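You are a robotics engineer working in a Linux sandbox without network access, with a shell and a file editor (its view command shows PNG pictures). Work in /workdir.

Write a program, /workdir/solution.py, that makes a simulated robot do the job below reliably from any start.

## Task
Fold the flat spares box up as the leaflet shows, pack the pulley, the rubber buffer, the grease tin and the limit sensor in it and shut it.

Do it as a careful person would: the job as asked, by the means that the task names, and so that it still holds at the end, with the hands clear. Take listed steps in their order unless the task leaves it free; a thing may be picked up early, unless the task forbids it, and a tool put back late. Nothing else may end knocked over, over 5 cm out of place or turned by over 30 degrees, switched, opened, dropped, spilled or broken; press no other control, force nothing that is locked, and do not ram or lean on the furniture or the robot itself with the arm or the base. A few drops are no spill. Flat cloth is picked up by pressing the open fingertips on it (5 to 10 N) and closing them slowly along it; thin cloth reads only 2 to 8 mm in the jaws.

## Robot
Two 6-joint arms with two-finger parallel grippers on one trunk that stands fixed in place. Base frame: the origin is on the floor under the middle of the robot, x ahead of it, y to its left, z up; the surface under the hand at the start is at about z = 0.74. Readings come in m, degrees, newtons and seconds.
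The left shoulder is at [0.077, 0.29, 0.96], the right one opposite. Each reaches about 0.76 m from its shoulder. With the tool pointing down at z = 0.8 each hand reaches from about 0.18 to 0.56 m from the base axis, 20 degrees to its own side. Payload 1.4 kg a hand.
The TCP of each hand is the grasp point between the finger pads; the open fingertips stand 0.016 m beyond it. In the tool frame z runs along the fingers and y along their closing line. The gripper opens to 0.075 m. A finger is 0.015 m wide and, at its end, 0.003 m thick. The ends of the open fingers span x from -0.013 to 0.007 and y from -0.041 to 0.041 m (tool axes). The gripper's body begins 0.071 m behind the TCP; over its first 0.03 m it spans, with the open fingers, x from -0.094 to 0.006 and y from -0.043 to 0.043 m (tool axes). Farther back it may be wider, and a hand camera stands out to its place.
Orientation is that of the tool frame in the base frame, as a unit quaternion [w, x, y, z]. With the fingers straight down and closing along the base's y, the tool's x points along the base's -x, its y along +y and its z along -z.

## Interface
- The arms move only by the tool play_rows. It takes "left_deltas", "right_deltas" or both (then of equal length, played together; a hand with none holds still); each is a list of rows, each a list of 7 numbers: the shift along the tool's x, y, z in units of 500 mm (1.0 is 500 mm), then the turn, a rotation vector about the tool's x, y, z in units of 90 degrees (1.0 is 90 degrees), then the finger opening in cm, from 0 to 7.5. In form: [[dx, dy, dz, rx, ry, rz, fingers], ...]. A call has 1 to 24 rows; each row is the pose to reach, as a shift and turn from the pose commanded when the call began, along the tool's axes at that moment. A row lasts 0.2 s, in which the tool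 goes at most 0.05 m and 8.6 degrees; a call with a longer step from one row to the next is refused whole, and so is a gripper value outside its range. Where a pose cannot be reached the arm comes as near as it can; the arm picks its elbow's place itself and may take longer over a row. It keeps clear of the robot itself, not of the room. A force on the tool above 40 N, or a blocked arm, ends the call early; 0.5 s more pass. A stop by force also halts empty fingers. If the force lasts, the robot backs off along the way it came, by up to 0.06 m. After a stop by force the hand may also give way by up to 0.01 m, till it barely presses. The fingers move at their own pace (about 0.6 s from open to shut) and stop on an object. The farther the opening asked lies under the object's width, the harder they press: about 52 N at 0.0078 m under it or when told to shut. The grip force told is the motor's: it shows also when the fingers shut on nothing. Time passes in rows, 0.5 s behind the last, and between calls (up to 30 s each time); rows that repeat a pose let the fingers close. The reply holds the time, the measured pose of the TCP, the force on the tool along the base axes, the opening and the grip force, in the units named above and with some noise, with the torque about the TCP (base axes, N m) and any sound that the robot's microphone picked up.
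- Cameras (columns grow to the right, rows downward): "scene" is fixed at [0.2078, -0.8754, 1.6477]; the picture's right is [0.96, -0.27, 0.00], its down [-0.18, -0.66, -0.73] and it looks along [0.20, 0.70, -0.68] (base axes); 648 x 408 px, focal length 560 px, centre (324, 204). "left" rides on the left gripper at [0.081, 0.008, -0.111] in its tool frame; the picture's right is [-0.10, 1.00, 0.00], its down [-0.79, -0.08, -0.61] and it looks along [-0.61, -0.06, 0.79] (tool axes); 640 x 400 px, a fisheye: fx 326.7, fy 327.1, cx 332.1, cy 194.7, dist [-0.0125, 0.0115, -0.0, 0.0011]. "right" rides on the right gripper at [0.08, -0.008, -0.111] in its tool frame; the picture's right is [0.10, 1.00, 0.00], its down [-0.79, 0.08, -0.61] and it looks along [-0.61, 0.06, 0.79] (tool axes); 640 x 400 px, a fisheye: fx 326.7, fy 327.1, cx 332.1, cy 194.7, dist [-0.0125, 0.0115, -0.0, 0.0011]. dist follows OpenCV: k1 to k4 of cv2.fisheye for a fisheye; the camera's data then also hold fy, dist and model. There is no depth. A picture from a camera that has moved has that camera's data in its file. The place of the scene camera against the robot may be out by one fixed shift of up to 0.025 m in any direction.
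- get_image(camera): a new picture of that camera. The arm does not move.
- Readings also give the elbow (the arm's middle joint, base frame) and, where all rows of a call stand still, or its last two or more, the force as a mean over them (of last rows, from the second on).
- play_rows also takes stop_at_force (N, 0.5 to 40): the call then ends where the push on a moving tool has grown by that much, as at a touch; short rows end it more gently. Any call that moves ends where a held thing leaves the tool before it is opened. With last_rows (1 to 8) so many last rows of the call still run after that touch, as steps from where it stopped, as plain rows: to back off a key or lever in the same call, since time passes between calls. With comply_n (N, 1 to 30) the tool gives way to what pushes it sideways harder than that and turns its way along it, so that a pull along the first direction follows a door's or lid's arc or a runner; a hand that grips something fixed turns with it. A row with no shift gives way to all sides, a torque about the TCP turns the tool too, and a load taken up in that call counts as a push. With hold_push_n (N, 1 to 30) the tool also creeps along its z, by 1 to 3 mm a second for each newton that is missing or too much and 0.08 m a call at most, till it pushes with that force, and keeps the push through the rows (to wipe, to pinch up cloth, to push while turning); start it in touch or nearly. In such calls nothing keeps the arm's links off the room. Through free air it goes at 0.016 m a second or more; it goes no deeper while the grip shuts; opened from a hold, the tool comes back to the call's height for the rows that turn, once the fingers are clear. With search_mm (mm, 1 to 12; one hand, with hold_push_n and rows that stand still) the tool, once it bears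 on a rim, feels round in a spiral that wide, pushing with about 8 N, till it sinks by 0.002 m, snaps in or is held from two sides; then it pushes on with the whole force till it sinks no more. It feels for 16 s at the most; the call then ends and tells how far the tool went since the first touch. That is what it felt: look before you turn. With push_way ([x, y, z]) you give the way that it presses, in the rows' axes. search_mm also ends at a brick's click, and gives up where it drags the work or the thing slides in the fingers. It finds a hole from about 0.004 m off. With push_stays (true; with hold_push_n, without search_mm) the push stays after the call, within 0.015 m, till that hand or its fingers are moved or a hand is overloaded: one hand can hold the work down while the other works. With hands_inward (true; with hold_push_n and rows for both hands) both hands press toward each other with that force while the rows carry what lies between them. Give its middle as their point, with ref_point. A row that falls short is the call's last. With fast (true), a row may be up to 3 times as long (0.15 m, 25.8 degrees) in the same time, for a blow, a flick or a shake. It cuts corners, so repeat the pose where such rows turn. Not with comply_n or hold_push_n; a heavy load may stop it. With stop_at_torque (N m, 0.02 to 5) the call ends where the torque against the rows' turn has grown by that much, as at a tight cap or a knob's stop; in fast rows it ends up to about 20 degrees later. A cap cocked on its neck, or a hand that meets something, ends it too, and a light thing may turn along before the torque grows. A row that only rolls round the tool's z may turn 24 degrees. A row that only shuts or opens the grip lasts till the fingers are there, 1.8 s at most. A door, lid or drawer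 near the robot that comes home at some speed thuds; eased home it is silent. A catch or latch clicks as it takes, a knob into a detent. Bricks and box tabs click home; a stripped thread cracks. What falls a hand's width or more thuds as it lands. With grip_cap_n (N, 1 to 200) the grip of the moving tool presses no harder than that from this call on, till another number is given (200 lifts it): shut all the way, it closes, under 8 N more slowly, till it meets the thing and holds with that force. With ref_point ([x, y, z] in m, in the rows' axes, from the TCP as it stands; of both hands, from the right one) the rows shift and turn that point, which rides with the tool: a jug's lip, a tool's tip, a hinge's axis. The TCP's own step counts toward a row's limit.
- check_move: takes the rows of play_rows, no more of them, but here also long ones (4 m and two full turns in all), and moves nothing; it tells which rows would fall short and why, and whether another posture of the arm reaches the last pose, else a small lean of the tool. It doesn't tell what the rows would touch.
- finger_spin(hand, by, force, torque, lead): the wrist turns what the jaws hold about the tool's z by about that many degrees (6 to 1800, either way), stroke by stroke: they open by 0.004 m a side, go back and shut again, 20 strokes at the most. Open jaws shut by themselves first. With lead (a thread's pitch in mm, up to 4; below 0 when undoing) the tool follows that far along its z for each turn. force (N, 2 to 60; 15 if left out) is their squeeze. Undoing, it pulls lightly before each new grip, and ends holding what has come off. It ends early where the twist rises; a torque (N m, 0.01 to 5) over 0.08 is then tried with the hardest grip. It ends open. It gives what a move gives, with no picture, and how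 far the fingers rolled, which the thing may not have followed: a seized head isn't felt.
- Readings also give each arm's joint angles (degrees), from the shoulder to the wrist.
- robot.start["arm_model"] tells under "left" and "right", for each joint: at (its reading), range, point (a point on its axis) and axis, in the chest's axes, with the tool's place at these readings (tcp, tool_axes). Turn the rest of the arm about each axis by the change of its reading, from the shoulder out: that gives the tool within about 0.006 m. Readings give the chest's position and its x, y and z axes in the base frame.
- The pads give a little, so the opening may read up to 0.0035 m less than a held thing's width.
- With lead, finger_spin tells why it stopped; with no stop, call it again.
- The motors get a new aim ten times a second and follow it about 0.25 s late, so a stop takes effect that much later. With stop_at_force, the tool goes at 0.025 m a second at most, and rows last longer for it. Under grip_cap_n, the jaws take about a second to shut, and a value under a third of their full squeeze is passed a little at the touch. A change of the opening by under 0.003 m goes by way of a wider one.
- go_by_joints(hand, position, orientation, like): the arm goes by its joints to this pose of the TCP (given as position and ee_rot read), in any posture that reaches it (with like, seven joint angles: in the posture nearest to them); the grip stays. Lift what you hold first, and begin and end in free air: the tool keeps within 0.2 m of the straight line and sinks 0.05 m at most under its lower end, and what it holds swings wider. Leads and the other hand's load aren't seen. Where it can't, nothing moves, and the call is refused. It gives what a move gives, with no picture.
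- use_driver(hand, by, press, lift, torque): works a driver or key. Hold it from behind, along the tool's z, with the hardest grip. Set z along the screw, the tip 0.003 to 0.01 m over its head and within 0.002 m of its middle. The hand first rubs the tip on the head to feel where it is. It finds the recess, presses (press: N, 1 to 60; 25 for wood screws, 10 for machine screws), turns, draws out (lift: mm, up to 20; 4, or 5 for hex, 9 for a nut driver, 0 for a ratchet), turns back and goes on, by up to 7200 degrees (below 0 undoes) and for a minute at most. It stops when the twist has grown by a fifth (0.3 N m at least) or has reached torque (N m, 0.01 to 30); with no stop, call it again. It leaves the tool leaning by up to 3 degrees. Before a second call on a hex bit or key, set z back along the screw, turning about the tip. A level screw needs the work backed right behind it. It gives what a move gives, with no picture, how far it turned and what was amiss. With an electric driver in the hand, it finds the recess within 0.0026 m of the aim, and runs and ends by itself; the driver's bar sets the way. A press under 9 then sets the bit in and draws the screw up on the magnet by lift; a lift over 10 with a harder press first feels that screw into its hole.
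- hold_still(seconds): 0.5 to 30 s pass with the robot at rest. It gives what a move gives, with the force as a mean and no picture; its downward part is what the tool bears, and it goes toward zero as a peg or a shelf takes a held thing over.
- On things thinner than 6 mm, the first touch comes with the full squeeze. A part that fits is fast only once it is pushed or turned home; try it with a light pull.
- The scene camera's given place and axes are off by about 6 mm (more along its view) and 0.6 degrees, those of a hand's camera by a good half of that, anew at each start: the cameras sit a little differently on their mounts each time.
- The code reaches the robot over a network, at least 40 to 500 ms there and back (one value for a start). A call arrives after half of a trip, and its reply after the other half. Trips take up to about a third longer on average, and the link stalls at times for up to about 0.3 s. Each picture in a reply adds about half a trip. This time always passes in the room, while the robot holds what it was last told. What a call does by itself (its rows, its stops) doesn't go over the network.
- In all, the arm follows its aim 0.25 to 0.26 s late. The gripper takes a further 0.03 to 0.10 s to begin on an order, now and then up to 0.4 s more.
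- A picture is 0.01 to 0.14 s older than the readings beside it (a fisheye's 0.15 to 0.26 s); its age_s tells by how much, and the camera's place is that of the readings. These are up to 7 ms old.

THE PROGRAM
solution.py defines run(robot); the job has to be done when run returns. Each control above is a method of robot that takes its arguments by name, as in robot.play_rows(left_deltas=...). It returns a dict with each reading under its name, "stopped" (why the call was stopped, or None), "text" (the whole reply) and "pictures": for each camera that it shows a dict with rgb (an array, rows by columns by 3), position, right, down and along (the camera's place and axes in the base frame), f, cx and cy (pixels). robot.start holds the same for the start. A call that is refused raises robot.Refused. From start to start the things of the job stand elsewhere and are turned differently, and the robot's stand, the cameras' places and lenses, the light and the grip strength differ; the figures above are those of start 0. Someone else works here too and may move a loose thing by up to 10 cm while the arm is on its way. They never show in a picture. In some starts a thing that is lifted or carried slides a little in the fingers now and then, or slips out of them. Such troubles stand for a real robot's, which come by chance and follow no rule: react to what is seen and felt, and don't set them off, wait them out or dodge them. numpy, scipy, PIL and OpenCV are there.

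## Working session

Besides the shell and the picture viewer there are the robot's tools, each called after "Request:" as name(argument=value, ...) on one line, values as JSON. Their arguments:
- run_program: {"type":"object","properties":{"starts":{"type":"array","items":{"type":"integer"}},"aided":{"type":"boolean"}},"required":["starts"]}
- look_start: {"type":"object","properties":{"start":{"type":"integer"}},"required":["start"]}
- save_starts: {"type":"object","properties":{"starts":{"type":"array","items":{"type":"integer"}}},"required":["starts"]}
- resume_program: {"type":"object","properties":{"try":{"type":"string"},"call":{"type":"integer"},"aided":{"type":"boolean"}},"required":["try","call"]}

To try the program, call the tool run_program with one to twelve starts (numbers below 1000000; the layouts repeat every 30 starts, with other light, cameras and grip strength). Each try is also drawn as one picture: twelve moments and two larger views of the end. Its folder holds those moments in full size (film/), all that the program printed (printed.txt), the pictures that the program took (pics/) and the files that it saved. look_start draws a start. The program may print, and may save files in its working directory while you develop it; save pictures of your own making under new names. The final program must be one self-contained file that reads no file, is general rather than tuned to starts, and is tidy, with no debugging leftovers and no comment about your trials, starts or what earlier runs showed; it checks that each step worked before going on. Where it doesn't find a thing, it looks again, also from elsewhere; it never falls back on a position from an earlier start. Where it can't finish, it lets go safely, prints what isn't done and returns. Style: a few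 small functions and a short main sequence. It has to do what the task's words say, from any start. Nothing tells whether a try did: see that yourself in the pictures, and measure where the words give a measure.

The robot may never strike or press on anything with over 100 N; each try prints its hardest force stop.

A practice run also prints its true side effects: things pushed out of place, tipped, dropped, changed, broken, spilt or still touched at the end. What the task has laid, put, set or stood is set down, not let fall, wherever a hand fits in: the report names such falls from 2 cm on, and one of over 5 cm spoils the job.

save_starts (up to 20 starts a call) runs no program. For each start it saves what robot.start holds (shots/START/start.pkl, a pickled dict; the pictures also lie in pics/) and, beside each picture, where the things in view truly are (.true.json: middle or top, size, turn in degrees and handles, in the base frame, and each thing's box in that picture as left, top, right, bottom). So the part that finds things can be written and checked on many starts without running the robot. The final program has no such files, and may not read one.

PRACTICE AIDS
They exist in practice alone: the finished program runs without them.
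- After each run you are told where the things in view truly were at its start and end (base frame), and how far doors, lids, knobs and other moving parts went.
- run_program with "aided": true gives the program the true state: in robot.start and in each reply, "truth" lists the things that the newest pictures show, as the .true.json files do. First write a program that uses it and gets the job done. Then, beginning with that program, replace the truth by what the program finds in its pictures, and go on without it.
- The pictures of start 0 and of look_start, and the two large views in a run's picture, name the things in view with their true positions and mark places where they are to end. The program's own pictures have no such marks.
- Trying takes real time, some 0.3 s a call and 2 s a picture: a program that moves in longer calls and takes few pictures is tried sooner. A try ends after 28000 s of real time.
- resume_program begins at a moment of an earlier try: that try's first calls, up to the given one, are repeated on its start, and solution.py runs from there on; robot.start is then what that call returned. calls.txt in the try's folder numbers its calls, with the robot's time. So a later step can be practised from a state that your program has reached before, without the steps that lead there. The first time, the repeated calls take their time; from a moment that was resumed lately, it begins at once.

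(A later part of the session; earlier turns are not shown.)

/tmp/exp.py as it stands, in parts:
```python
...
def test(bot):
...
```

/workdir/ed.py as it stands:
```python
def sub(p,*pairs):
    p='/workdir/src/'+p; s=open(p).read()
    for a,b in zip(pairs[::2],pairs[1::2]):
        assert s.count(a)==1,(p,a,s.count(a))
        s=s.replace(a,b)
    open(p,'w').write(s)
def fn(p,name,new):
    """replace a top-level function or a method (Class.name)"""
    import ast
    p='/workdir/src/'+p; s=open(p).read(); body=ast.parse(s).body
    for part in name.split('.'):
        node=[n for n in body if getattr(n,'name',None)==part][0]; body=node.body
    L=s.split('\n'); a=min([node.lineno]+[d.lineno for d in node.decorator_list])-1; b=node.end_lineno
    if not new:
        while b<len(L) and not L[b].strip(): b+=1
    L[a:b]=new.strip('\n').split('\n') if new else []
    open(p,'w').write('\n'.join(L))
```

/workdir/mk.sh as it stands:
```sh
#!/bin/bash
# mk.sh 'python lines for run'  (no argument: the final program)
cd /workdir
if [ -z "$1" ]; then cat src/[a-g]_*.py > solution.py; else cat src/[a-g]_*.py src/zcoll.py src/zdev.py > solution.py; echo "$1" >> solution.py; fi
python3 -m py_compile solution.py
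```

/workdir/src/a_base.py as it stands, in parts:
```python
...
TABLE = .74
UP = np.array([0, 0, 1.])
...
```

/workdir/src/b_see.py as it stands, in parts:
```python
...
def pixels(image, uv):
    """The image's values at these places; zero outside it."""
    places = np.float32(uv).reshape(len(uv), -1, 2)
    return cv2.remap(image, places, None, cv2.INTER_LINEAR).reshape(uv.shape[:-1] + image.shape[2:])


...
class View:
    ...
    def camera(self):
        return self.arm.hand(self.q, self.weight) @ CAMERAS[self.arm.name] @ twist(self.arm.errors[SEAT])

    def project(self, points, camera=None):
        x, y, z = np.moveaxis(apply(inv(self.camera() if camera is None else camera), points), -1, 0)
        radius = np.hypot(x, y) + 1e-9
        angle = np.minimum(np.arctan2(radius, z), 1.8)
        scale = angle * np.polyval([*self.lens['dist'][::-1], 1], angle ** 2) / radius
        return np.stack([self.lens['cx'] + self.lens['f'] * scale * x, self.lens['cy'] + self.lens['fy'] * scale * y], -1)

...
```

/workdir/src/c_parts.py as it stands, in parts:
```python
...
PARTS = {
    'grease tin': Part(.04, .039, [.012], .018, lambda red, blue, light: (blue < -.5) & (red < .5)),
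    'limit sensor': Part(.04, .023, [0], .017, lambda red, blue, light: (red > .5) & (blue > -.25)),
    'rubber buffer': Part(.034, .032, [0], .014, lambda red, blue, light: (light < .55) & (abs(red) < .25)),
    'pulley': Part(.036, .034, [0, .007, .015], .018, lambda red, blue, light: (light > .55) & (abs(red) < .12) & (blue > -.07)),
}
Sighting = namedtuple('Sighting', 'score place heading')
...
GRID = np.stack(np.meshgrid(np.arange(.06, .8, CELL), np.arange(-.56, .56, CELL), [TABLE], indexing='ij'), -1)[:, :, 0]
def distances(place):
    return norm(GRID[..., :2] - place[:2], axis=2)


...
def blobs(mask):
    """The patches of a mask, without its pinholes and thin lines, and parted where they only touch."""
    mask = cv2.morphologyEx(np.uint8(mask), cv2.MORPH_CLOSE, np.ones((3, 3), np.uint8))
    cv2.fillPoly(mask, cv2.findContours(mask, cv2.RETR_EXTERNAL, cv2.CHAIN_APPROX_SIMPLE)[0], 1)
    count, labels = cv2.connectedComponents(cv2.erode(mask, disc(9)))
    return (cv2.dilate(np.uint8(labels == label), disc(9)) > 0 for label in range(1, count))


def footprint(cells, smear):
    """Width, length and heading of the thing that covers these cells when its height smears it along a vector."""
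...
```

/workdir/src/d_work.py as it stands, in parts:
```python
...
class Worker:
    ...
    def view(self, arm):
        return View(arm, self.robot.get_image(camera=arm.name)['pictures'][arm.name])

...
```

```bash
cd /workdir; cat > /tmp/x.py <<'E'
from ed import *
fn('c_parts.py','patches','''
def is_roller(light, tint, blob, top, distance):
    """Guide rollers are as large as the pulley, but a warmer white and with a dark hub, which blurs from afar."""
    hub = cv2.blur(light, (5, 5))[distances(top) < .009].min() / np.percentile(light[blob], 75)
    return hub + 4 * np.median(tint[blob]) < .42 + .5 * distance


def patches(view, name, foot):
    """The patches in a view that look like this part, scored by size, surroundings and nearness."""
    part, found, eye = PARTS[name], [], view.camera()[:3, 3]
    uv = view.project(GRID + (foot + part.top) / 2 * UP)
    red, green, blue = cv2.split(pixels(view.rgb, uv) + 4)
    ground = np.float32(abs(pixels(view.card, uv)) > .5)
    light = green * cv2.blur(ground, (61, 61)) / (cv2.blur(green * ground, (61, 61)) + 1e-3)
    for blob in blobs(part.test(np.log(red / green), np.log(blue / green), light) & (green > 4.5)):
        place = GRID[blob].mean(0)
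        distance, smear = norm(place - eye), (place - eye)[:2] / (eye[2] - TABLE) * (part.top - foot)
        width, length, heading = footprint(GRID[blob][:, :2], smear)
        misfit = max(abs(np.log([width / part.width, length / part.length])))
        if misfit > .25 or distance > .52:
            continue
        if name == 'pulley' and is_roller(light, np.log(blue / red), blob, place[:2] + smear / 2, distance):
            continue
        around = ground[abs(distances(place) - (part.length + norm(smear)) / 2 - .0095) < .0035].mean()
        if around > .5:
            found.append(Sighting(around - 2 * misfit - distance, place, heading))
    return found
''')
E
PYTHONPATH=. python3 /tmp/x.py; python3 t23.py all pulley | sed 's/np.float64//g'; ./mk.sh; python3 t17.py 100 | cut -c1-150
```

```text
pulley close 65 missed [] mean [ 0.8 -0.2] sd [4.1 4.7] max [ 9.7 12.6]
   far 930 seen 406
   false
      11
      (242, '085_start11', [((0.09), [0.498, 0.315])], (0.73))
      (335, '089_start2', [((0.21), [0.398, 0.28])], (0.1))
      (377, '089_start4', [((-0.28), [0.338, 0.379])], (0.21))
      (396, '090_start14', [((-0.06), [0.398, 0.281])], (0.73))
      (428, '090_start16', [((0.06), [0.331, 0.312]), ((0.0), [0.403, 0.311])], None)
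      (441, '090_start2', [((0.21), [0.396, 0.28])], (-0.04))
      (754, '098_start30', [((0.15), [0.39, 0.291])], None)
      (1039, '100_start30', [((0.18), [0.392, 0.293])], None)
      (1058, '100_start32', [((-0.15), [0.551, 0.287])], (0.55))
      (1067, '100_start36', [((0.12), [0.505, 0.317])], (0.72))
      (1090, '100_start37', [((-0.25), [0.768, 0.209])], (0.35))
100_start21 True 0.98 [(7, 2, 0), (2, 2, 0), (3, 4, 0), (11, 3, 0)] [0.366 0.03 ] old [0.368 0.028]
100_start30 True 0.99 [(7, 5, 0), (3, 3, 0), (6, 3, 0), (12, 1, 0)] [0.352 0.03 ] old [0.349 0.029]
100_start32 True 0.98 [(6, 0, 0), (6, 2, 0), (6, 1, 0), (8, 1, 0)] [0.352 0.03 ] old [0.356 0.03 ]
100_start36 True 0.98 [(2, 7, 0), (4, 6, 0), (2, 9, 0), (12, 4, 0)] [0.372 0.03 ] old [0.377 0.032]
100_start37 True 0.96 [(5, 0, 0), (3, 10, 0), (5, 0, 0), (8, 1, 0)] [0.352 0.03 ] old [0.351 0.03 ]
100_start39 True 0.97 [(6, 2, 0), (5, 4, 0), (7, 5, 0), (3, 4, 0)] [0.352 0.03 ] old [0.345 0.036]
100_start42 True 0.98 [(2, 8, 0), (3, 17, 0), (5, 12, 0), (9, 7, 0)] [0.38  0.034] old [0.373 0.028]
100_start43 True 0.99 [(5, 3, 0), (1, 5, 0), (3, 6, 0), (7, 4, 0)] [0.378 0.03 ] old [0.373 0.03 ]
100_start44 True 0.97 [(6, 0, 0), (5, 1, 0), (4, 1, 0), (13, 5, 0)] [0.352 0.03 ] old [0.35  0.029]
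100_start46 True 0.98 [(7, 2, 0), (5, 7, 0), (6, 2, 0), (12, 4, 0)] [0.352 0.03 ] old [0.352 0.031]
100_start49 True 0.98 [(2, 5, 0), (4, 4, 0), (4, 4, 0), (5, 2, 0)] [0.402 0.03 ] old [0.407 0.031]
100_start8 True 0.97 [(7, 5, 0), (4, 5, 0), (2, 4, 0), (6, 4, 0)] [0.364 0.03 ] old [0.36  0.032]
```

```bash
cd /workdir; ./mk.sh; grep -c "zdev\|pickle\|truth" solution.py; ls runs | tail -3; tail -12 solution.py
```

```text
0
100_start46
100_start49
100_start8
            trouble = mishap
    return trouble


def run(robot):
    bot = Worker(robot)
    for number, step in enumerate(STEPS):
        trouble = carry_out(bot, step)
        if trouble:
            print(f'Stopped: {trouble}. Not done:', ', '.join(left.__name__.replace('_', ' ') for left in STEPS[number:]))
            break
    carry_out(bot, let_go)
```

Request:
run_program(starts=[120,121,122,123,124,125,126,127,128,129,130,131], aided=false)

```text
start 120: the program ran to its end; ended at 587 s after 336 calls; force stops 0; side effects: none; picture: runs/101_start120/film.png
truly, at the start (base frame, m): flat spares box middle [0.3, 0.023, 0.741], turned -171.0 degrees; pulley middle [0.557, 0.097, 0.749], turned -125.0 degrees; flat spares box inside top [0.3, 0.021, 0.743], turned -171.0 degrees; rubber buffer middle [0.478, -0.052, 0.749], turned 93.0 degrees; grease tin middle [0.465, 0.067, 0.749], turned 170.0 degrees; limit sensor middle [0.547, 0.019, 0.748], turned -104.0 degrees; flat spares box left front ear middle [0.377, 0.139, 0.741], turned to -0.0 degrees (shut 90.0, open 0.0); flat spares box inner wall middle [0.275, 0.174, 0.741], turned to 0.0 degrees (shut 90.0, open 0.0); white guide roller middle [0.325, 0.29, 0.746], turned -90.0 degrees; flat spares box wall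 top middle [0.279, 0.148, 0.741], turned to -0.0 degrees (shut 90.0, open 0.0); white guide roller middle [0.4, 0.29, 0.746], turned -90.0 degrees; flat spares box front wall middle [0.283, 0.122, 0.741], turned to -0.0 degrees (shut 90.0, open 0.0); flat spares box right back ear middle [0.222, -0.091, 0.741], turned to 0.0 degrees (shut 90.0, open 0.0); flat spares box back wall middle [0.316, -0.076, 0.741], turned to -0.0 degrees (shut 90.0, open 0.0); flat spares box right side middle [0.206, 0.007, 0.741], turned to -0.0 degrees (shut 90.0, open 0.0); steel thumb nut middle [0.47, 0.3, 0.747], turned 90.0 degrees
truly, at the end (base frame, m): flat spares box middle [0.339, 0.002, 0.741], turned -180.0 degrees; flat spares box inside top [0.339, 0.0, 0.743], turned -180.0 degrees; white guide roller middle [0.325, 0.29, 0.746], turned -90.0 degrees; white guide roller middle [0.4, 0.29, 0.746], turned -90.0 degrees; flat spares box wall top middle [0.339, 0.075, 0.789], turned to 83.0 degrees (shut 90.0, open 0.0); orange bridge bar middle [0.25, 0.33, 0.744], turned 0.0 degrees; brass spacer middle [0.325, 0.365, 0.746], turned -90.0 degrees; flat spares box front wall middle [0.339, 0.079, 0.765], turned to 89.4 degrees (shut 90.0, open 0.0); flat spares box inner wall middle [0.339, 0.072, 0.766], turned to 96.0 degrees (shut 90.0, open 0.0); flat spares box back wall middle [0.339, -0.076, 0.765], turned to 87.7 degrees (shut 90.0, open 0.0); brass spacer middle [0.4, 0.365, 0.746], turned -90.0 degrees; steel thumb nut middle [0.47, 0.3, 0.747], turned 90.0 degrees; steel thumb nut middle [0.47, 0.36, 0.747], turned 90.0 degrees; flat spares box lid middle [0.339, -0.005, 0.787], turned to 93.6 degrees (shut 90.0, open 0.0); flat spares box right side middle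 [0.267, 0.002, 0.765], turned to 89.4 degrees (shut 90.0, open 0.0); flat spares box right lid wing middle [0.273, -0.003, 0.769], turned to 91.3 degrees (shut 90.0, open 0.0)
truly, parts that move: flat spares box left front ear turns from 90 (shut) to 0 (open) degrees: -0 at the start, -17 to 146.1 on the way, 89.6 at the end; flat spares box inner wall turns from 90 (shut) to 0 (open) degrees: 0 at the start, -0.1 to 117.9 on the way, 96 at the end; flat spares box wall top turns from 90 (shut) to 0 (open) degrees: -0 at the start, -0.5 to 88.8 on the way, 83 at the end; flat spares box front wall turns from 90 (shut) to 0 (open) degrees: -0 at the start, -0.3 to 91.3 on the way, 89.4 at the end; flat spares box right back ear turns from 90 (shut) to 0 (open) degrees: 0 at the start, -21 to 172 on the way, 89.8 at the end; flat spares box back wall turns from 90 (shut) to 0 (open) degrees: -0 at the start, -2.1 to 90.6 on the way, 87.7 at the end; flat spares box right side turns from 90 (shut) to 0 (open) degrees: -0 at the start, -0 to 144.5 on the way, 89.4 at the end; flat spares box right lid wing turns from 90 (shut) to 0 (open) degrees: 0 at the start, 0 to 172 on the way, 91.3 at the end

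start 121: the program ran to its end; ended at 597 s after 312 calls; force stops 0; side effects: none; picture: runs/101_start121/film.png
truly, at the start (base frame, m): flat spares box middle [0.37, -0.079, 0.741], turned 177.0 degrees; pulley middle [0.557, -0.123, 0.749], turned -35.0 degrees; flat spares box inside top [0.37, -0.08, 0.743], turned 177.0 degrees; rubber buffer middle [0.555, -0.033, 0.749], turned -54.0 degrees; grease tin middle [0.529, 0.134, 0.749], turned -7.0 degrees; limit sensor middle [0.559, -0.208, 0.748], turned -175.0 degrees; flat spares box back wall middle [0.365, -0.179, 0.741], turned to -0.0 degrees (shut 90.0, open 0.0); flat spares box right back ear middle [0.271, -0.173, 0.741], turned to 0.0 degrees (shut 90.0, open 0.0); flat spares box lid middle [0.361, -0.274, 0.741], turned to 0.0 degrees (shut 90.0, open 0.0); flat spares box right lid wing middle [0.276, -0.272, 0.741], turned to 0.0 degrees (shut 90.0, open 0.0); flat spares box right front ear middle [0.281, 0.028, 0.741], turned to -0.0 degrees (shut 90.0, open 0.0); flat spares box left back ear middle [0.46, -0.183, 0.741], turned to 0.0 degrees (shut 90.0, open 0.0); flat spares box left lid wing middle [0.445, -0.281, 0.741], turned to 0.0 degrees (shut 90.0, open 0.0); flat spares box right side middle [0.275, -0.074, 0.741], turned to -0.0 degrees (shut 90.0, open 0.0); flat spares box inner wall middle [0.378, 0.075, 0.741], turned to 0.0 degrees (shut 90.0, open 0.0); flat spares box wall top middle [0.377, 0.048, 0.741], turned to -0.0 degrees (shut 90.0, open 0.0)
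truly, at the end (base frame, m): flat spares box middle [0.33, -0.001, 0.741], turned 178.0 degrees; flat spares box inside top [0.33, -0.002, 0.743], turned 178.0 degrees; orange bridge bar middle [0.35, 0.33, 0.744], turned 0.0 degrees; flat spares box wall top middle [0.332, 0.073, 0.789], turned to 88.0 degrees (shut 90.0, open 0.0); white guide roller middle [0.425, 0.29, 0.746], turned -90.0 degrees; flat spares box front wall middle [0.332, 0.076, 0.765], turned to 89.4 degrees (shut 90.0, open 0.0); flat spares box right front ear middle [0.29, 0.074, 0.765], turned to 89.6 degrees (shut 90.0, open 0.0); flat spares box inner wall middle [0.332, 0.069, 0.765], turned to 91.1 degrees (shut 90.0, open 0.0); flat spares box lid flap middle [0.332, 0.065, 0.768], turned to 86.4 degrees (shut 90.0, open 0.0); flat spares box back wall middle [0.327, -0.078, 0.765], turned to 87.4 degrees (shut 90.0, open 0.0); flat spares box right back ear middle [0.282, -0.072, 0.765], turned to 89.7 degrees (shut 90.0, open 0.0); brass spacer middle [0.425, 0.365, 0.746], turned -90.0 degrees; white guide roller middle [0.5, 0.29, 0.746], turned -90.0 degrees; flat spares box lid middle [0.33, -0.008, 0.788], turned to 93.3 degrees (shut 90.0, open 0.0); brass spacer middle [0.5, 0.365, 0.746], turned -90.0 degrees; flat spares box right lid wing middle [0.263, -0.003, 0.77], turned to 91.6 degrees (shut 90.0, open 0.0)
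truly, parts that move: flat spares box back wall turns from 90 (shut) to 0 (open) degrees: -0 at the start, -2.3 to 90.6 on the way, 87.4 at the end; flat spares box right back ear turns from 90 (shut) to 0 (open) degrees: 0 at the start, -19.8 to 172 on the way, 89.7 at the end; flat spares box lid turns from 90 (shut) to 0 (open) degrees: 0 at the start, -0.4 to 93.3 on the way, 93.3 at the end; flat spares box right lid wing turns from 90 (shut) to 0 (open) degrees: 0 at the start, 0 to 172 on the way, 91.6 at the end; flat spares box right front ear turns from 90 (shut) to 0 (open) degrees: -0 at the start, -19.8 to 137.1 on the way, 89.6 at the end; flat spares box left back ear turns from 90 (shut) to 0 (open) degrees: 0 at the start, -16.3 to 172 on the way, 89.9 at the end; flat spares box left lid wing turns from 90 (shut) to 0 (open) degrees: 0 at the start, 0 to 172 on the way, 91.6 at the end; flat spares box right side turns from 90 (shut) to 0 (open) degrees: -0 at the start, -0 to 144.2 on the way, 89.4 at the end

start 122: the program ran to its end; ended at 564 s after 325 calls; force stops 0; side effects: none; picture: runs/101_start122/film.png
truly, at the start (base frame, m): flat spares box middle [0.249, 0.02, 0.741], turned -174.0 degrees; pulley middle [0.419, 0.218, 0.749], turned 154.0 degrees; flat spares box inside top [0.249, 0.018, 0.743], turned -174.0 degrees; rubber buffer middle [0.431, -0.188, 0.749], turned 114.0 degrees; grease tin middle [0.451, -0.109, 0.749], turned 132.0 degrees; limit sensor middle [0.517, 0.075, 0.748], turned 32.0 degrees; flat spares box left front ear middle [0.332, 0.132, 0.741], turned to -0.0 degrees (shut 90.0, open 0.0); flat spares box front wall middle [0.238, 0.12, 0.741], turned to -0.0 degrees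 (shut 90.0, open 0.0); flat spares box wall top middle [0.235, 0.146, 0.741], turned to -0.0 degrees (shut 90.0, open 0.0); flat spares box inner wall middle [0.232, 0.173, 0.741], turned to 0.0 degrees (shut 90.0, open 0.0); flat spares box left side middle [0.344, 0.03, 0.741], turned to -0.0 degrees (shut 90.0, open 0.0); white guide roller middle [0.325, 0.29, 0.746], turned -90.0 degrees; flat spares box right front ear middle [0.143, 0.111, 0.741], turned to -0.0 degrees (shut 90.0, open 0.0); orange t-shirt middle [0.41, -0.708, 0.766], its own corners (two of the hem, then the upper outer ends) [[0.355, -0.731, 0.746], [0.38, -0.684, 0.742], [0.419, -0.742, 0.741], [0.408, -0.562, 0.747]], the middle of its top edge [0.449, -0.67, 0.742], 20% lying open; white guide roller middle [0.4, 0.29, 0.746], turned -90.0 degrees; flat spares box right side middle [0.154, 0.009, 0.741], turned to -0.0 degrees (shut 90.0, open 0.0)
truly, at the end (base frame, m): flat spares box middle [0.343, 0.006, 0.741], turned -180.0 degrees; flat spares box inside top [0.343, 0.004, 0.743], turned -180.0 degrees; white guide roller middle [0.325, 0.29, 0.746], turned -90.0 degrees; white guide roller middle [0.4, 0.29, 0.746], turned -90.0 degrees; flat spares box wall top middle [0.343, 0.08, 0.789], turned to 88.3 degrees (shut 90.0, open 0.0); orange bridge bar middle [0.25, 0.33, 0.744], turned 0.0 degrees; brass spacer middle [0.325, 0.365, 0.746], turned -90.0 degrees; flat spares box front wall middle [0.343, 0.083, 0.765], turned to 89.4 degrees (shut 90.0, open 0.0); flat spares box inner wall middle [0.343, 0.076, 0.765], turned to 90.8 degrees (shut 90.0, open 0.0); flat spares box lid flap middle [0.343, 0.071, 0.767], turned to 86.7 degrees (shut 90.0, open 0.0); brass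 spacer middle [0.4, 0.365, 0.746], turned -90.0 degrees; flat spares box back wall middle [0.344, -0.071, 0.765], turned to 88.0 degrees (shut 90.0, open 0.0); flat spares box right back ear middle [0.298, -0.067, 0.765], turned to 90.2 degrees (shut 90.0, open 0.0); steel thumb nut middle [0.47, 0.3, 0.747], turned 90.0 degrees; steel thumb nut middle [0.47, 0.36, 0.747], turned 90.0 degrees; flat spares box lid middle [0.343, -0.001, 0.787], turned to 93.0 degrees (shut 90.0, open 0.0)
truly, parts that move: flat spares box left front ear turns from 90 (shut) to 0 (open) degrees: -0 at the start, -15.4 to 144.2 on the way, 89.6 at the end; flat spares box front wall turns from 90 (shut) to 0 (open) degrees: -0 at the start, -0.3 to 91.9 on the way, 89.4 at the end; flat spares box wall top turns from 90 (shut) to 0 (open) degrees: -0 at the start, -0.7 to 95.3 on the way, 88.3 at the end; flat spares box inner wall turns from 90 (shut) to 0 (open) degrees: 0 at the start, -0.1 to 108.9 on the way, 90.8 at the end; flat spares box left side turns from 90 (shut) to 0 (open) degrees: -0 at the start, -0 to 142.1 on the way, 89.3 at the end; flat spares box right front ear turns from 90 (shut) to 0 (open) degrees: -0 at the start, -21.2 to 136.3 on the way, 89.6 at the end; flat spares box right side turns from 90 (shut) to 0 (open) degrees: -0 at the start, -0 to 144.6 on the way, 89.3 at the end; flat spares box lid turns from 90 (shut) to 0 (open) degrees: 0 at the start, -0.4 to 93 on the way, 93 at the end

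start 123: the program ran to its end; ended at 619 s after 303 calls; force stops 0; side effects: none; picture: runs/101_start123/film.png
truly, at the start (base frame, m): flat spares box middle [0.415, 0.083, 0.741], turned 167.0 degrees; pulley middle [0.495, 0.299, 0.749], turned -42.0 degrees; flat spares box inside top [0.414, 0.082, 0.743], turned 167.0 degrees; rubber buffer middle [0.544, -0.076, 0.749], turned 112.0 degrees; grease tin middle [0.618, -0.039, 0.749], turned 174.0 degrees; limit sensor middle [0.557, -0.183, 0.748], turned 159.0 degrees; flat spares box right lid wing middle [0.288, -0.091, 0.741], turned to 0.0 degrees (shut 90.0, open 0.0); flat spares box lid middle [0.371, -0.107, 0.741], turned to 0.0 degrees (shut 90.0, open 0.0); flat spares box lid flap middle [0.351, -0.195, 0.741], turned to 0.0 degrees (shut 90.0, open 0.0); flat spares box right back ear middle [0.3, 0.007, 0.741], turned to 0.0 degrees (shut 90.0, open 0.0); flat spares box back wall middle [0.392, -0.014, 0.741], turned to -0.0 degrees (shut 90.0, open 0.0); flat spares box left lid wing middle [0.453, -0.129, 0.741], turned to 0.0 degrees (shut 90.0, open 0.0); flat spares box right side middle [0.322, 0.104, 0.741], turned to -0.0 degrees (shut 90.0, open 0.0); flat spares box right front ear middle [0.345, 0.204, 0.741], turned to -0.0 degrees (shut 90.0, open 0.0); flat spares box left back ear middle [0.485, -0.035, 0.741], turned to 0.0 degrees (shut 90.0, open 0.0); flat spares box front wall middle [0.437, 0.181, 0.741], turned to -0.0 degrees (shut 90.0, open 0.0)
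truly, at the end (base frame, m): flat spares box middle [0.341, 0.016, 0.741], turned -179.0 degrees; flat spares box inside top [0.341, 0.014, 0.743], turned -179.0 degrees; flat spares box wall top middle [0.34, 0.089, 0.789], turned to 84.9 degrees (shut 90.0, open 0.0); flat spares box front wall middle [0.339, 0.092, 0.765], turned to 89.4 degrees (shut 90.0, open 0.0); flat spares box right front ear middle [0.297, 0.088, 0.765], turned to 89.6 degrees (shut 90.0, open 0.0); flat spares box inner wall middle [0.34, 0.085, 0.766], turned to 94.2 degrees (shut 90.0, open 0.0); flat spares box lid flap middle [0.34, 0.081, 0.767], turned to 86.3 degrees (shut 90.0, open 0.0); flat spares box back wall middle [0.343, -0.062, 0.765], turned to 87.5 degrees (shut 90.0, open 0.0); flat spares box right back ear middle [0.298, -0.059, 0.765], turned to 89.5 degrees (shut 90.0, open 0.0); white guide roller middle [0.425, 0.39, 0.746], turned -90.0 degrees; orange bridge bar middle [0.35, 0.43, 0.744], turned 0.0 degrees; flat spares box lid middle [0.341, 0.009, 0.787], turned to 93.4 degrees (shut 90.0, open 0.0); flat spares box right lid wing middle [0.275, 0.01, 0.769], turned to 91.9 degrees (shut 90.0, open 0.0); flat spares box right side middle [0.269, 0.014, 0.765], turned to 89.3 degrees (shut 90.0, open 0.0); white guide roller middle [0.5, 0.39, 0.746], turned -90.0 degrees; flat spares box left side middle [0.413, 0.017, 0.765], turned to 89.3 degrees (shut 90.0, open 0.0)
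truly, parts that move: flat spares box right lid wing turns from 90 (shut) to 0 (open) degrees: 0 at the start, 0 to 172 on the way, 91.9 at the end; flat spares box lid turns from 90 (shut) to 0 (open) degrees: 0 at the start, -0.4 to 93.4 on the way, 93.4 at the end; flat spares box lid flap turns from 90 (shut) to 0 (open) degrees: 0 at the start, 0 to 118.6 on the way, 86.3 at the end; flat spares box right back ear turns from 90 (shut) to 0 (open) degrees: 0 at the start, -18.2 to 172 on the way, 89.5 at the end; flat spares box back wall turns from 90 (shut) to 0 (open) degrees: -0 at the start, -2 to 90.6 on the way, 87.5 at the end; flat spares box left lid wing turns from 90 (shut) to 0 (open) degrees: 0 at the start, 0 to 172 on the way, 92.7 at the end; flat spares box right side turns from 90 (shut) to 0 (open) degrees: -0 at the start, -0 to 143.4 on the way, 89.3 at the end; flat spares box right front ear turns from 90 (shut) to 0 (open) degrees: -0 at the start, -18.2 to 136.2 on the way, 89.6 at the end

start 124: the program ran to its end; ended at 588 s after 346 calls; force stops 0; side effects: none; picture: runs/101_start124/film.png
truly, at the start (base frame, m): flat spares box middle [0.266, 0.112, 0.741], turned 173.0 degrees; pulley middle [0.443, 0.295, 0.749], turned -98.0 degrees; flat spares box inside top [0.266, 0.11, 0.743], turned 173.0 degrees; rubber buffer middle [0.505, 0.122, 0.749], turned 122.0 degrees; grease tin middle [0.496, 0.019, 0.749], turned 121.0 degrees; limit sensor middle [0.453, -0.179, 0.748], turned -129.0 degrees; flat spares box inner wall middle [0.285, 0.265, 0.741], turned to 0.0 degrees (shut 90.0, open 0.0); flat spares box wall top middle [0.282, 0.238, 0.741], turned to -0.0 degrees (shut 90.0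, open 0.0); flat spares box front wall middle [0.278, 0.212, 0.741], turned to -0.0 degrees (shut 90.0, open 0.0); flat spares box left front ear middle [0.373, 0.202, 0.741], turned to -0.0 degrees (shut 90.0, open 0.0); flat spares box right front ear middle [0.184, 0.225, 0.741], turned to -0.0 degrees (shut 90.0, open 0.0); white guide roller middle [0.325, 0.39, 0.746], turned -90.0 degrees; flat spares box left side middle [0.361, 0.1, 0.741], turned to -0.0 degrees (shut 90.0, open 0.0); white guide roller middle [0.4, 0.39, 0.746], turned -90.0 degrees; flat spares box lid middle [0.243, -0.082, 0.741], turned to 0.0 degrees (shut 90.0, open 0.0); flat spares box left lid wing middle [0.327, -0.095, 0.741], turned to 0.0 degrees (shut 90.0, open 0.0)
truly, at the end (base frame, m): flat spares box middle [0.335, 0.017, 0.741], turned -178.0 degrees; flat spares box inside top [0.335, 0.015, 0.743], turned -178.0 degrees; flat spares box wall top middle [0.332, 0.09, 0.789], turned to 85.6 degrees (shut 90.0, open 0.0); flat spares box front wall middle [0.332, 0.093, 0.765], turned to 89.4 degrees (shut 90.0, open 0.0); flat spares box inner wall middle [0.332, 0.086, 0.766], turned to 93.5 degrees (shut 90.0, open 0.0); white guide roller middle [0.325, 0.39, 0.746], turned -90.0 degrees; flat spares box back wall middle [0.338, -0.061, 0.765], turned to 87.5 degrees (shut 90.0, open 0.0); white guide roller middle [0.4, 0.39, 0.746], turned -90.0 degrees; orange bridge bar middle [0.25, 0.43, 0.744], turned 0.0 degrees; flat spares box lid middle [0.335, 0.01, 0.786], turned to 94.6 degrees (shut 90.0, open 0.0); steel thumb nut middle [0.47, 0.4, 0.747], turned 90.0 degrees; brass spacer middle [0.325, 0.465, 0.746], turned -90.0 degrees; flat spares box right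 side middle [0.264, 0.014, 0.765], turned to 90.4 degrees (shut 90.0, open 0.0); flat spares box right lid wing middle [0.268, 0.009, 0.768], turned to 90.8 degrees (shut 90.0, open 0.0); flat spares box left side middle [0.407, 0.02, 0.765], turned to 89.5 degrees (shut 90.0, open 0.0); brass spacer middle [0.4, 0.465, 0.746], turned -90.0 degrees
truly, parts that move: flat spares box inner wall turns from 90 (shut) to 0 (open) degrees: 0 at the start, -0.3 to 110 on the way, 93.5 at the end; flat spares box wall top turns from 90 (shut) to 0 (open) degrees: -0 at the start, -0.7 to 88.6 on the way, 85.6 at the end; flat spares box front wall turns from 90 (shut) to 0 (open) degrees: -0 at the start, -0.4 to 93.3 on the way, 89.4 at the end; flat spares box left front ear turns from 90 (shut) to 0 (open) degrees: -0 at the start, -16.9 to 146.2 on the way, 89.6 at the end; flat spares box right front ear turns from 90 (shut) to 0 (open) degrees: -0 at the start, -22.5 to 136 on the way, 89.6 at the end; flat spares box left side turns from 90 (shut) to 0 (open) degrees: -0 at the start, -0 to 142.6 on the way, 89.5 at the end; flat spares box lid turns from 90 (shut) to 0 (open) degrees: 0 at the start, -0.9 to 94.6 on the way, 94.6 at the end; flat spares box left lid wing turns from 90 (shut) to 0 (open) degrees: 0 at the start, 0 to 172 on the way, 90.9 at the end

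start 125: the program ran to its end; ended at 571 s after 321 calls; force stops 0; side effects: none; picture: runs/101_start125/film.png
truly, at the start (base frame, m): flat spares box middle [0.423, 0.031, 0.741], turned 162.0 degrees; pulley middle [0.536, 0.238, 0.749], turned -7.0 degrees; flat spares box inside top [0.423, 0.029, 0.743], turned 162.0 degrees; rubber buffer middle [0.569, 0.152, 0.749], turned -164.0 degrees; grease tin middle [0.57, 0.308, 0.749], turned 121.0 degrees; limit sensor middle [0.546, -0.119, 0.748], turned -96.0 degrees; flat spares box right back ear middle [0.302, -0.035, 0.741], turned to 0.0 degrees (shut 90.0, open 0.0); flat spares box back wall middle [0.393, -0.065, 0.741], turned to -0.0 degrees (shut 90.0, open 0.0); flat spares box right lid wing middle [0.282, -0.132, 0.741], turned to 0.0 degrees (shut 90.0, open 0.0); flat spares box right front ear middle [0.364, 0.157, 0.741], turned to -0.0 degrees (shut 90.0, open 0.0); flat spares box lid middle [0.364, -0.155, 0.741], turned to 0.0 degrees (shut 90.0, open 0.0); flat spares box inner wall middle [0.47, 0.177, 0.741], turned to 0.0 degrees (shut 90.0, open 0.0); flat spares box wall top middle [0.462, 0.152, 0.741], turned to -0.0 degrees (shut 90.0, open 0.0); flat spares box front wall middle [0.454, 0.126, 0.741], turned to -0.0 degrees (shut 90.0, open 0.0); flat spares box right side middle [0.333, 0.06, 0.741], turned to -0.0 degrees (shut 90.0, open 0.0); white guide roller middle [0.375, 0.39, 0.746], turned -90.0 degrees
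truly, at the end (base frame, m): flat spares box middle [0.341, 0.007, 0.741], turned 180.0 degrees; flat spares box inside top [0.341, 0.005, 0.743], turned 180.0 degrees; flat spares box wall top middle [0.341, 0.081, 0.789], turned to 82.4 degrees (shut 90.0, open 0.0); flat spares box front wall middle [0.341, 0.084, 0.765], turned to 89.4 degrees (shut 90.0, open 0.0); flat spares box inner wall middle [0.341, 0.077, 0.766], turned to 96.7 degrees (shut 90.0, open 0.0); flat spares box back wall middle [0.341, -0.071, 0.765], turned to 87.7 degrees (shut 90.0, open 0.0); white guide roller middle [0.375, 0.39, 0.746], turned -90.0 degrees; white guide roller middle [0.45, 0.39, 0.746], turned -90.0 degrees; orange bridge bar middle [0.3, 0.43, 0.744], turned 0.0 degrees; flat spares box lid middle [0.341, 0.0, 0.787], turned to 93.6 degrees (shut 90.0, open 0.0); flat spares box right lid wing middle [0.275, 0.003, 0.769], turned to 92.0 degrees (shut 90.0, open 0.0); flat spares box right side middle [0.269, 0.007, 0.765], turned to 89.4 degrees (shut 90.0, open 0.0); flat spares box left lid wing middle [0.407, 0.002, 0.769], turned to 91.7 degrees (shut 90.0, open 0.0); flat spares box left side middle [0.413, 0.007, 0.765], turned to 89.4 degrees (shut 90.0, open 0.0); brass spacer middle [0.375, 0.465, 0.746], turned -90.0 degrees; steel thumb nut middle [0.52, 0.4, 0.747], turned 90.0 degrees
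truly, parts that move: flat spares box right back ear turns from 90 (shut) to 0 (open) degrees: 0 at the start, -19.9 to 172 on the way, 89.8 at the end; flat spares box back wall turns from 90 (shut) to 0 (open) degrees: -0 at the start, -2.9 to 90.6 on the way, 87.7 at the end; flat spares box right lid wing turns from 90 (shut) to 0 (open) degrees: 0 at the start, 0 to 172 on the way, 92 at the end; flat spares box right front ear turns from 90 (shut) to 0 (open) degrees: -0 at the start, -20 to 134.2 on the way, 89.6 at the end; flat spares box lid turns from 90 (shut) to 0 (open) degrees: 0 at the start, -0.5 to 93.6 on the way, 93.6 at the end; flat spares box inner wall turns from 90 (shut) to 0 (open) degrees: 0 at the start, -0.2 to 121 on the way, 96.7 at the end; flat spares box wall top turns from 90 (shut) to 0 (open) degrees: -0 at the start, -0.4 to 86.8 on the way, 82.4 at the end; flat spares box front wall turns from 90 (shut) to 0 (open) degrees: -0 at the start, -0.3 to 93 on the way, 89.4 at the end

start 126: the program ran to its end; ended at 594 s after 350 calls; force stops 0; side effects: none; picture: runs/101_start126/film.png
truly, at the start (base frame, m): flat spares box middle [0.37, 0.004, 0.741], turned 153.0 degrees; pulley middle [0.521, -0.093, 0.749], turned 123.0 degrees; flat spares box inside top [0.37, 0.003, 0.743], turned 153.0 degrees; rubber buffer middle [0.598, 0.278, 0.749], turned 1.0 degrees; grease tin middle [0.638, -0.034, 0.749], turned 61.0 degrees; limit sensor middle [0.584, 0.101, 0.748], turned 61.0 degrees; flat spares box back wall middle [0.325, -0.085, 0.741], turned to -0.0 degrees (shut 90.0, open 0.0); flat spares box lid middle [0.283, -0.17, 0.741], turned to -0.0 degrees (shut 90.0, open 0.0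); flat spares box left back ear middle [0.41, -0.127, 0.741], turned to 0.0 degrees (shut 90.0, open 0.0); flat spares box right back ear middle [0.241, -0.042, 0.741], turned to 0.0 degrees (shut 90.0, open 0.0); flat spares box left lid wing middle [0.357, -0.211, 0.741], turned to 0.0 degrees (shut 90.0, open 0.0); flat spares box right lid wing middle [0.205, -0.135, 0.741], turned to 0.0 degrees (shut 90.0, open 0.0); flat spares box left side middle [0.455, -0.038, 0.741], turned to -0.0 degrees (shut 90.0, open 0.0); flat spares box right side middle [0.285, 0.047, 0.741], turned to -0.0 degrees (shut 90.0, open 0.0); flat spares box lid flap middle [0.242, -0.251, 0.741], turned to 0.0 degrees (shut 90.0, open 0.0); flat spares box right front ear middle [0.331, 0.139, 0.741], turned to -0.0 degrees (shut 90.0, open 0.0)
truly, at the end (base frame, m): flat spares box inside top [0.342, 0.019, 0.743], turned -179.0 degrees; flat spares box wall top middle [0.34, 0.094, 0.789], turned to 83.7 degrees (shut 90.0, open 0.0); flat spares box front wall middle [0.34, 0.098, 0.765], turned to 89.4 degrees (shut 90.0, open 0.0); flat spares box right front ear middle [0.298, 0.094, 0.765], turned to 89.6 degrees (shut 90.0, open 0.0); flat spares box inner wall middle [0.34, 0.091, 0.766], turned to 95.4 degrees (shut 90.0, open 0.0); orange bridge bar middle [0.35, 0.38, 0.744], turned 0.0 degrees; white guide roller middle [0.425, 0.34, 0.746], turned -90.0 degrees; flat spares box back wall middle [0.343, -0.057, 0.765], turned to 87.6 degrees (shut 90.0, open 0.0); flat spares box right back ear middle [0.298, -0.053, 0.765], turned to 89.9 degrees (shut 90.0, open 0.0); flat spares box lid middle [0.342, 0.014, 0.787], turned to 93.6 degrees (shut 90.0, open 0.0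); brass spacer middle [0.425, 0.415, 0.746], turned -90.0 degrees; white guide roller middle [0.5, 0.34, 0.746], turned -90.0 degrees; flat spares box right lid wing middle [0.275, 0.015, 0.769], turned to 91.4 degrees (shut 90.0, open 0.0); flat spares box right side middle [0.27, 0.02, 0.765], turned to 89.4 degrees (shut 90.0, open 0.0); flat spares box left side middle [0.413, 0.022, 0.765], turned to 89.4 degrees (shut 90.0, open 0.0); brass spacer middle [0.5, 0.415, 0.746], turned -90.0 degrees
truly, parts that move: flat spares box back wall turns from 90 (shut) to 0 (open) degrees: -0 at the start, -2.1 to 90.5 on the way, 87.6 at the end; flat spares box lid turns from 90 (shut) to 0 (open) degrees: -0 at the start, -0.5 to 93.6 on the way, 93.6 at the end; flat spares box left back ear turns from 90 (shut) to 0 (open) degrees: 0 at the start, -19.3 to 172 on the way, 89.6 at the end; flat spares box right back ear turns from 90 (shut) to 0 (open) degrees: 0 at the start, -22.3 to 172 on the way, 89.9 at the end; flat spares box left lid wing turns from 90 (shut) to 0 (open) degrees: 0 at the start, 0 to 172 on the way, 91.4 at the end; flat spares box right lid wing turns from 90 (shut) to 0 (open) degrees: 0 at the start, 0 to 172 on the way, 91.4 at the end; flat spares box left side turns from 90 (shut) to 0 (open) degrees: -0 at the start, -0 to 143.5 on the way, 89.4 at the end; flat spares box right side turns from 90 (shut) to 0 (open) degrees: -0 at the start, -0 to 144.9 on the way, 89.4 at the end

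start 127: the program ran to its end; ended at 573 s after 309 calls; force stops 0; side effects: none; picture: runs/101_start127/film.png
truly, at the start (base frame, m): flat spares box middle [0.352, 0.1, 0.741], turned 174.0 degrees; pulley middle [0.607, 0.163, 0.749], turned -166.0 degrees; flat spares box inside top [0.352, 0.099, 0.743], turned 174.0 degrees; rubber buffer middle [0.526, 0.173, 0.749], turned -25.0 degrees; grease tin middle [0.549, -0.06, 0.749], turned 99.0 degrees; limit sensor middle [0.546, -0.153, 0.748], turned -179.0 degrees; flat spares box wall top middle [0.365, 0.227, 0.741], turned to -0.0 degrees (shut 90.0, open 0.0); flat spares box inner wall middle [0.367, 0.253, 0.741], turned to 0.0 degrees (shut 90.0, open 0.0); flat spares box front wall middle [0.362, 0.2, 0.741], turned to -0.0 degrees (shut 90.0, open 0.0); flat spares box left front ear middle [0.457, 0.193, 0.741], turned to -0.0 degrees (shut 90.0, open 0.0); flat spares box right front ear middle [0.268, 0.212, 0.741], turned to -0.0 degrees (shut 90.0, open 0.0); orange t-shirt middle [0.46, -0.608, 0.766], its own corners (two of the hem, then the upper outer ends) [[0.405, -0.631, 0.746], [0.431, -0.584, 0.742], [0.469, -0.641, 0.741], [0.459, -0.462, 0.747]], the middle of its top edge [0.5, -0.57, 0.742], 20% lying open; flat spares box left side middle [0.446, 0.091, 0.741], turned to -0.0 degrees (shut 90.0, open 0.0); white guide roller middle [0.375, 0.39, 0.746], turned -90.0 degrees; flat spares box right side middle [0.257, 0.11, 0.741], turned to -0.0 degrees (shut 90.0, open 0.0); white guide roller middle [0.45, 0.39, 0.746], turned -90.0 degrees
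truly, at the end (base frame, m): flat spares box middle [0.327, 0.008, 0.741], turned -180.0 degrees; flat spares box inside top [0.327, 0.007, 0.743], turned -180.0 degrees; flat spares box wall top middle [0.327, 0.082, 0.789], turned to 89.3 degrees (shut 90.0, open 0.0); flat spares box front wall middle [0.327, 0.085, 0.765], turned to 89.4 degrees (shut 90.0, open 0.0); flat spares box right front ear middle [0.284, 0.081, 0.765], turned to 89.6 degrees (shut 90.0, open 0.0); flat spares box inner wall middle [0.327, 0.078, 0.765], turned to 89.9 degrees (shut 90.0, open 0.0); flat spares box back wall middle [0.328, -0.069, 0.765], turned to 87.8 degrees (shut 90.0, open 0.0); white guide roller middle [0.375, 0.39, 0.746], turned -90.0 degrees; orange bridge bar middle [0.3, 0.43, 0.744], turned 0.0 degrees; white guide roller middle [0.45, 0.39, 0.746], turned -90.0 degrees; flat spares box lid middle [0.327, 0.001, 0.786], turned to 93.9 degrees (shut 90.0, open 0.0); flat spares box right side middle [0.256, 0.008, 0.765], turned to 89.5 degrees (shut 90.0, open 0.0); flat spares box right lid wing middle [0.261, 0.003, 0.768], turned to 91.3 degrees (shut 90.0, open 0.0); brass spacer middle [0.375, 0.465, 0.746], turned -90.0 degrees; flat spares box left side middle [0.399, 0.009, 0.765], turned to 89.5 degrees (shut 90.0, open 0.0); steel thumb nut middle [0.52, 0.4, 0.747], turned 90.0 degrees
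truly, parts that move: flat spares box wall top turns from 90 (shut) to 0 (open) degrees: -0 at the start, -0.6 to 98 on the way, 89.3 at the end; flat spares box inner wall turns from 90 (shut) to 0 (open) degrees: 0 at the start, -0.2 to 107.3 on the way, 89.9 at the end; flat spares box front wall turns from 90 (shut) to 0 (open) degrees: -0 at the start, -0.3 to 93.1 on the way, 89.4 at the end; flat spares box left front ear turns from 90 (shut) to 0 (open) degrees: -0 at the start, -16.2 to 143.6 on the way, 89.6 at the end; flat spares box right front ear turns from 90 (shut) to 0 (open) degrees: -0 at the start, -22.6 to 137 on the way, 89.6 at the end; flat spares box left side turns from 90 (shut) to 0 (open) degrees: -0 at the start, -0 to 142.3 on the way, 89.5 at the end; flat spares box right side turns from 90 (shut) to 0 (open) degrees: -0 at the start, -0 to 145.3 on the way, 89.5 at the end; flat spares box right lid wing turns from 90 (shut) to 0 (open) degrees: 0 at the start, 0 to 172 on the way, 91.3 at the end

start 128: the program ran to its end; ended at 632 s after 349 calls; force stops 0; side effects: none; picture: runs/101_start128/film.png
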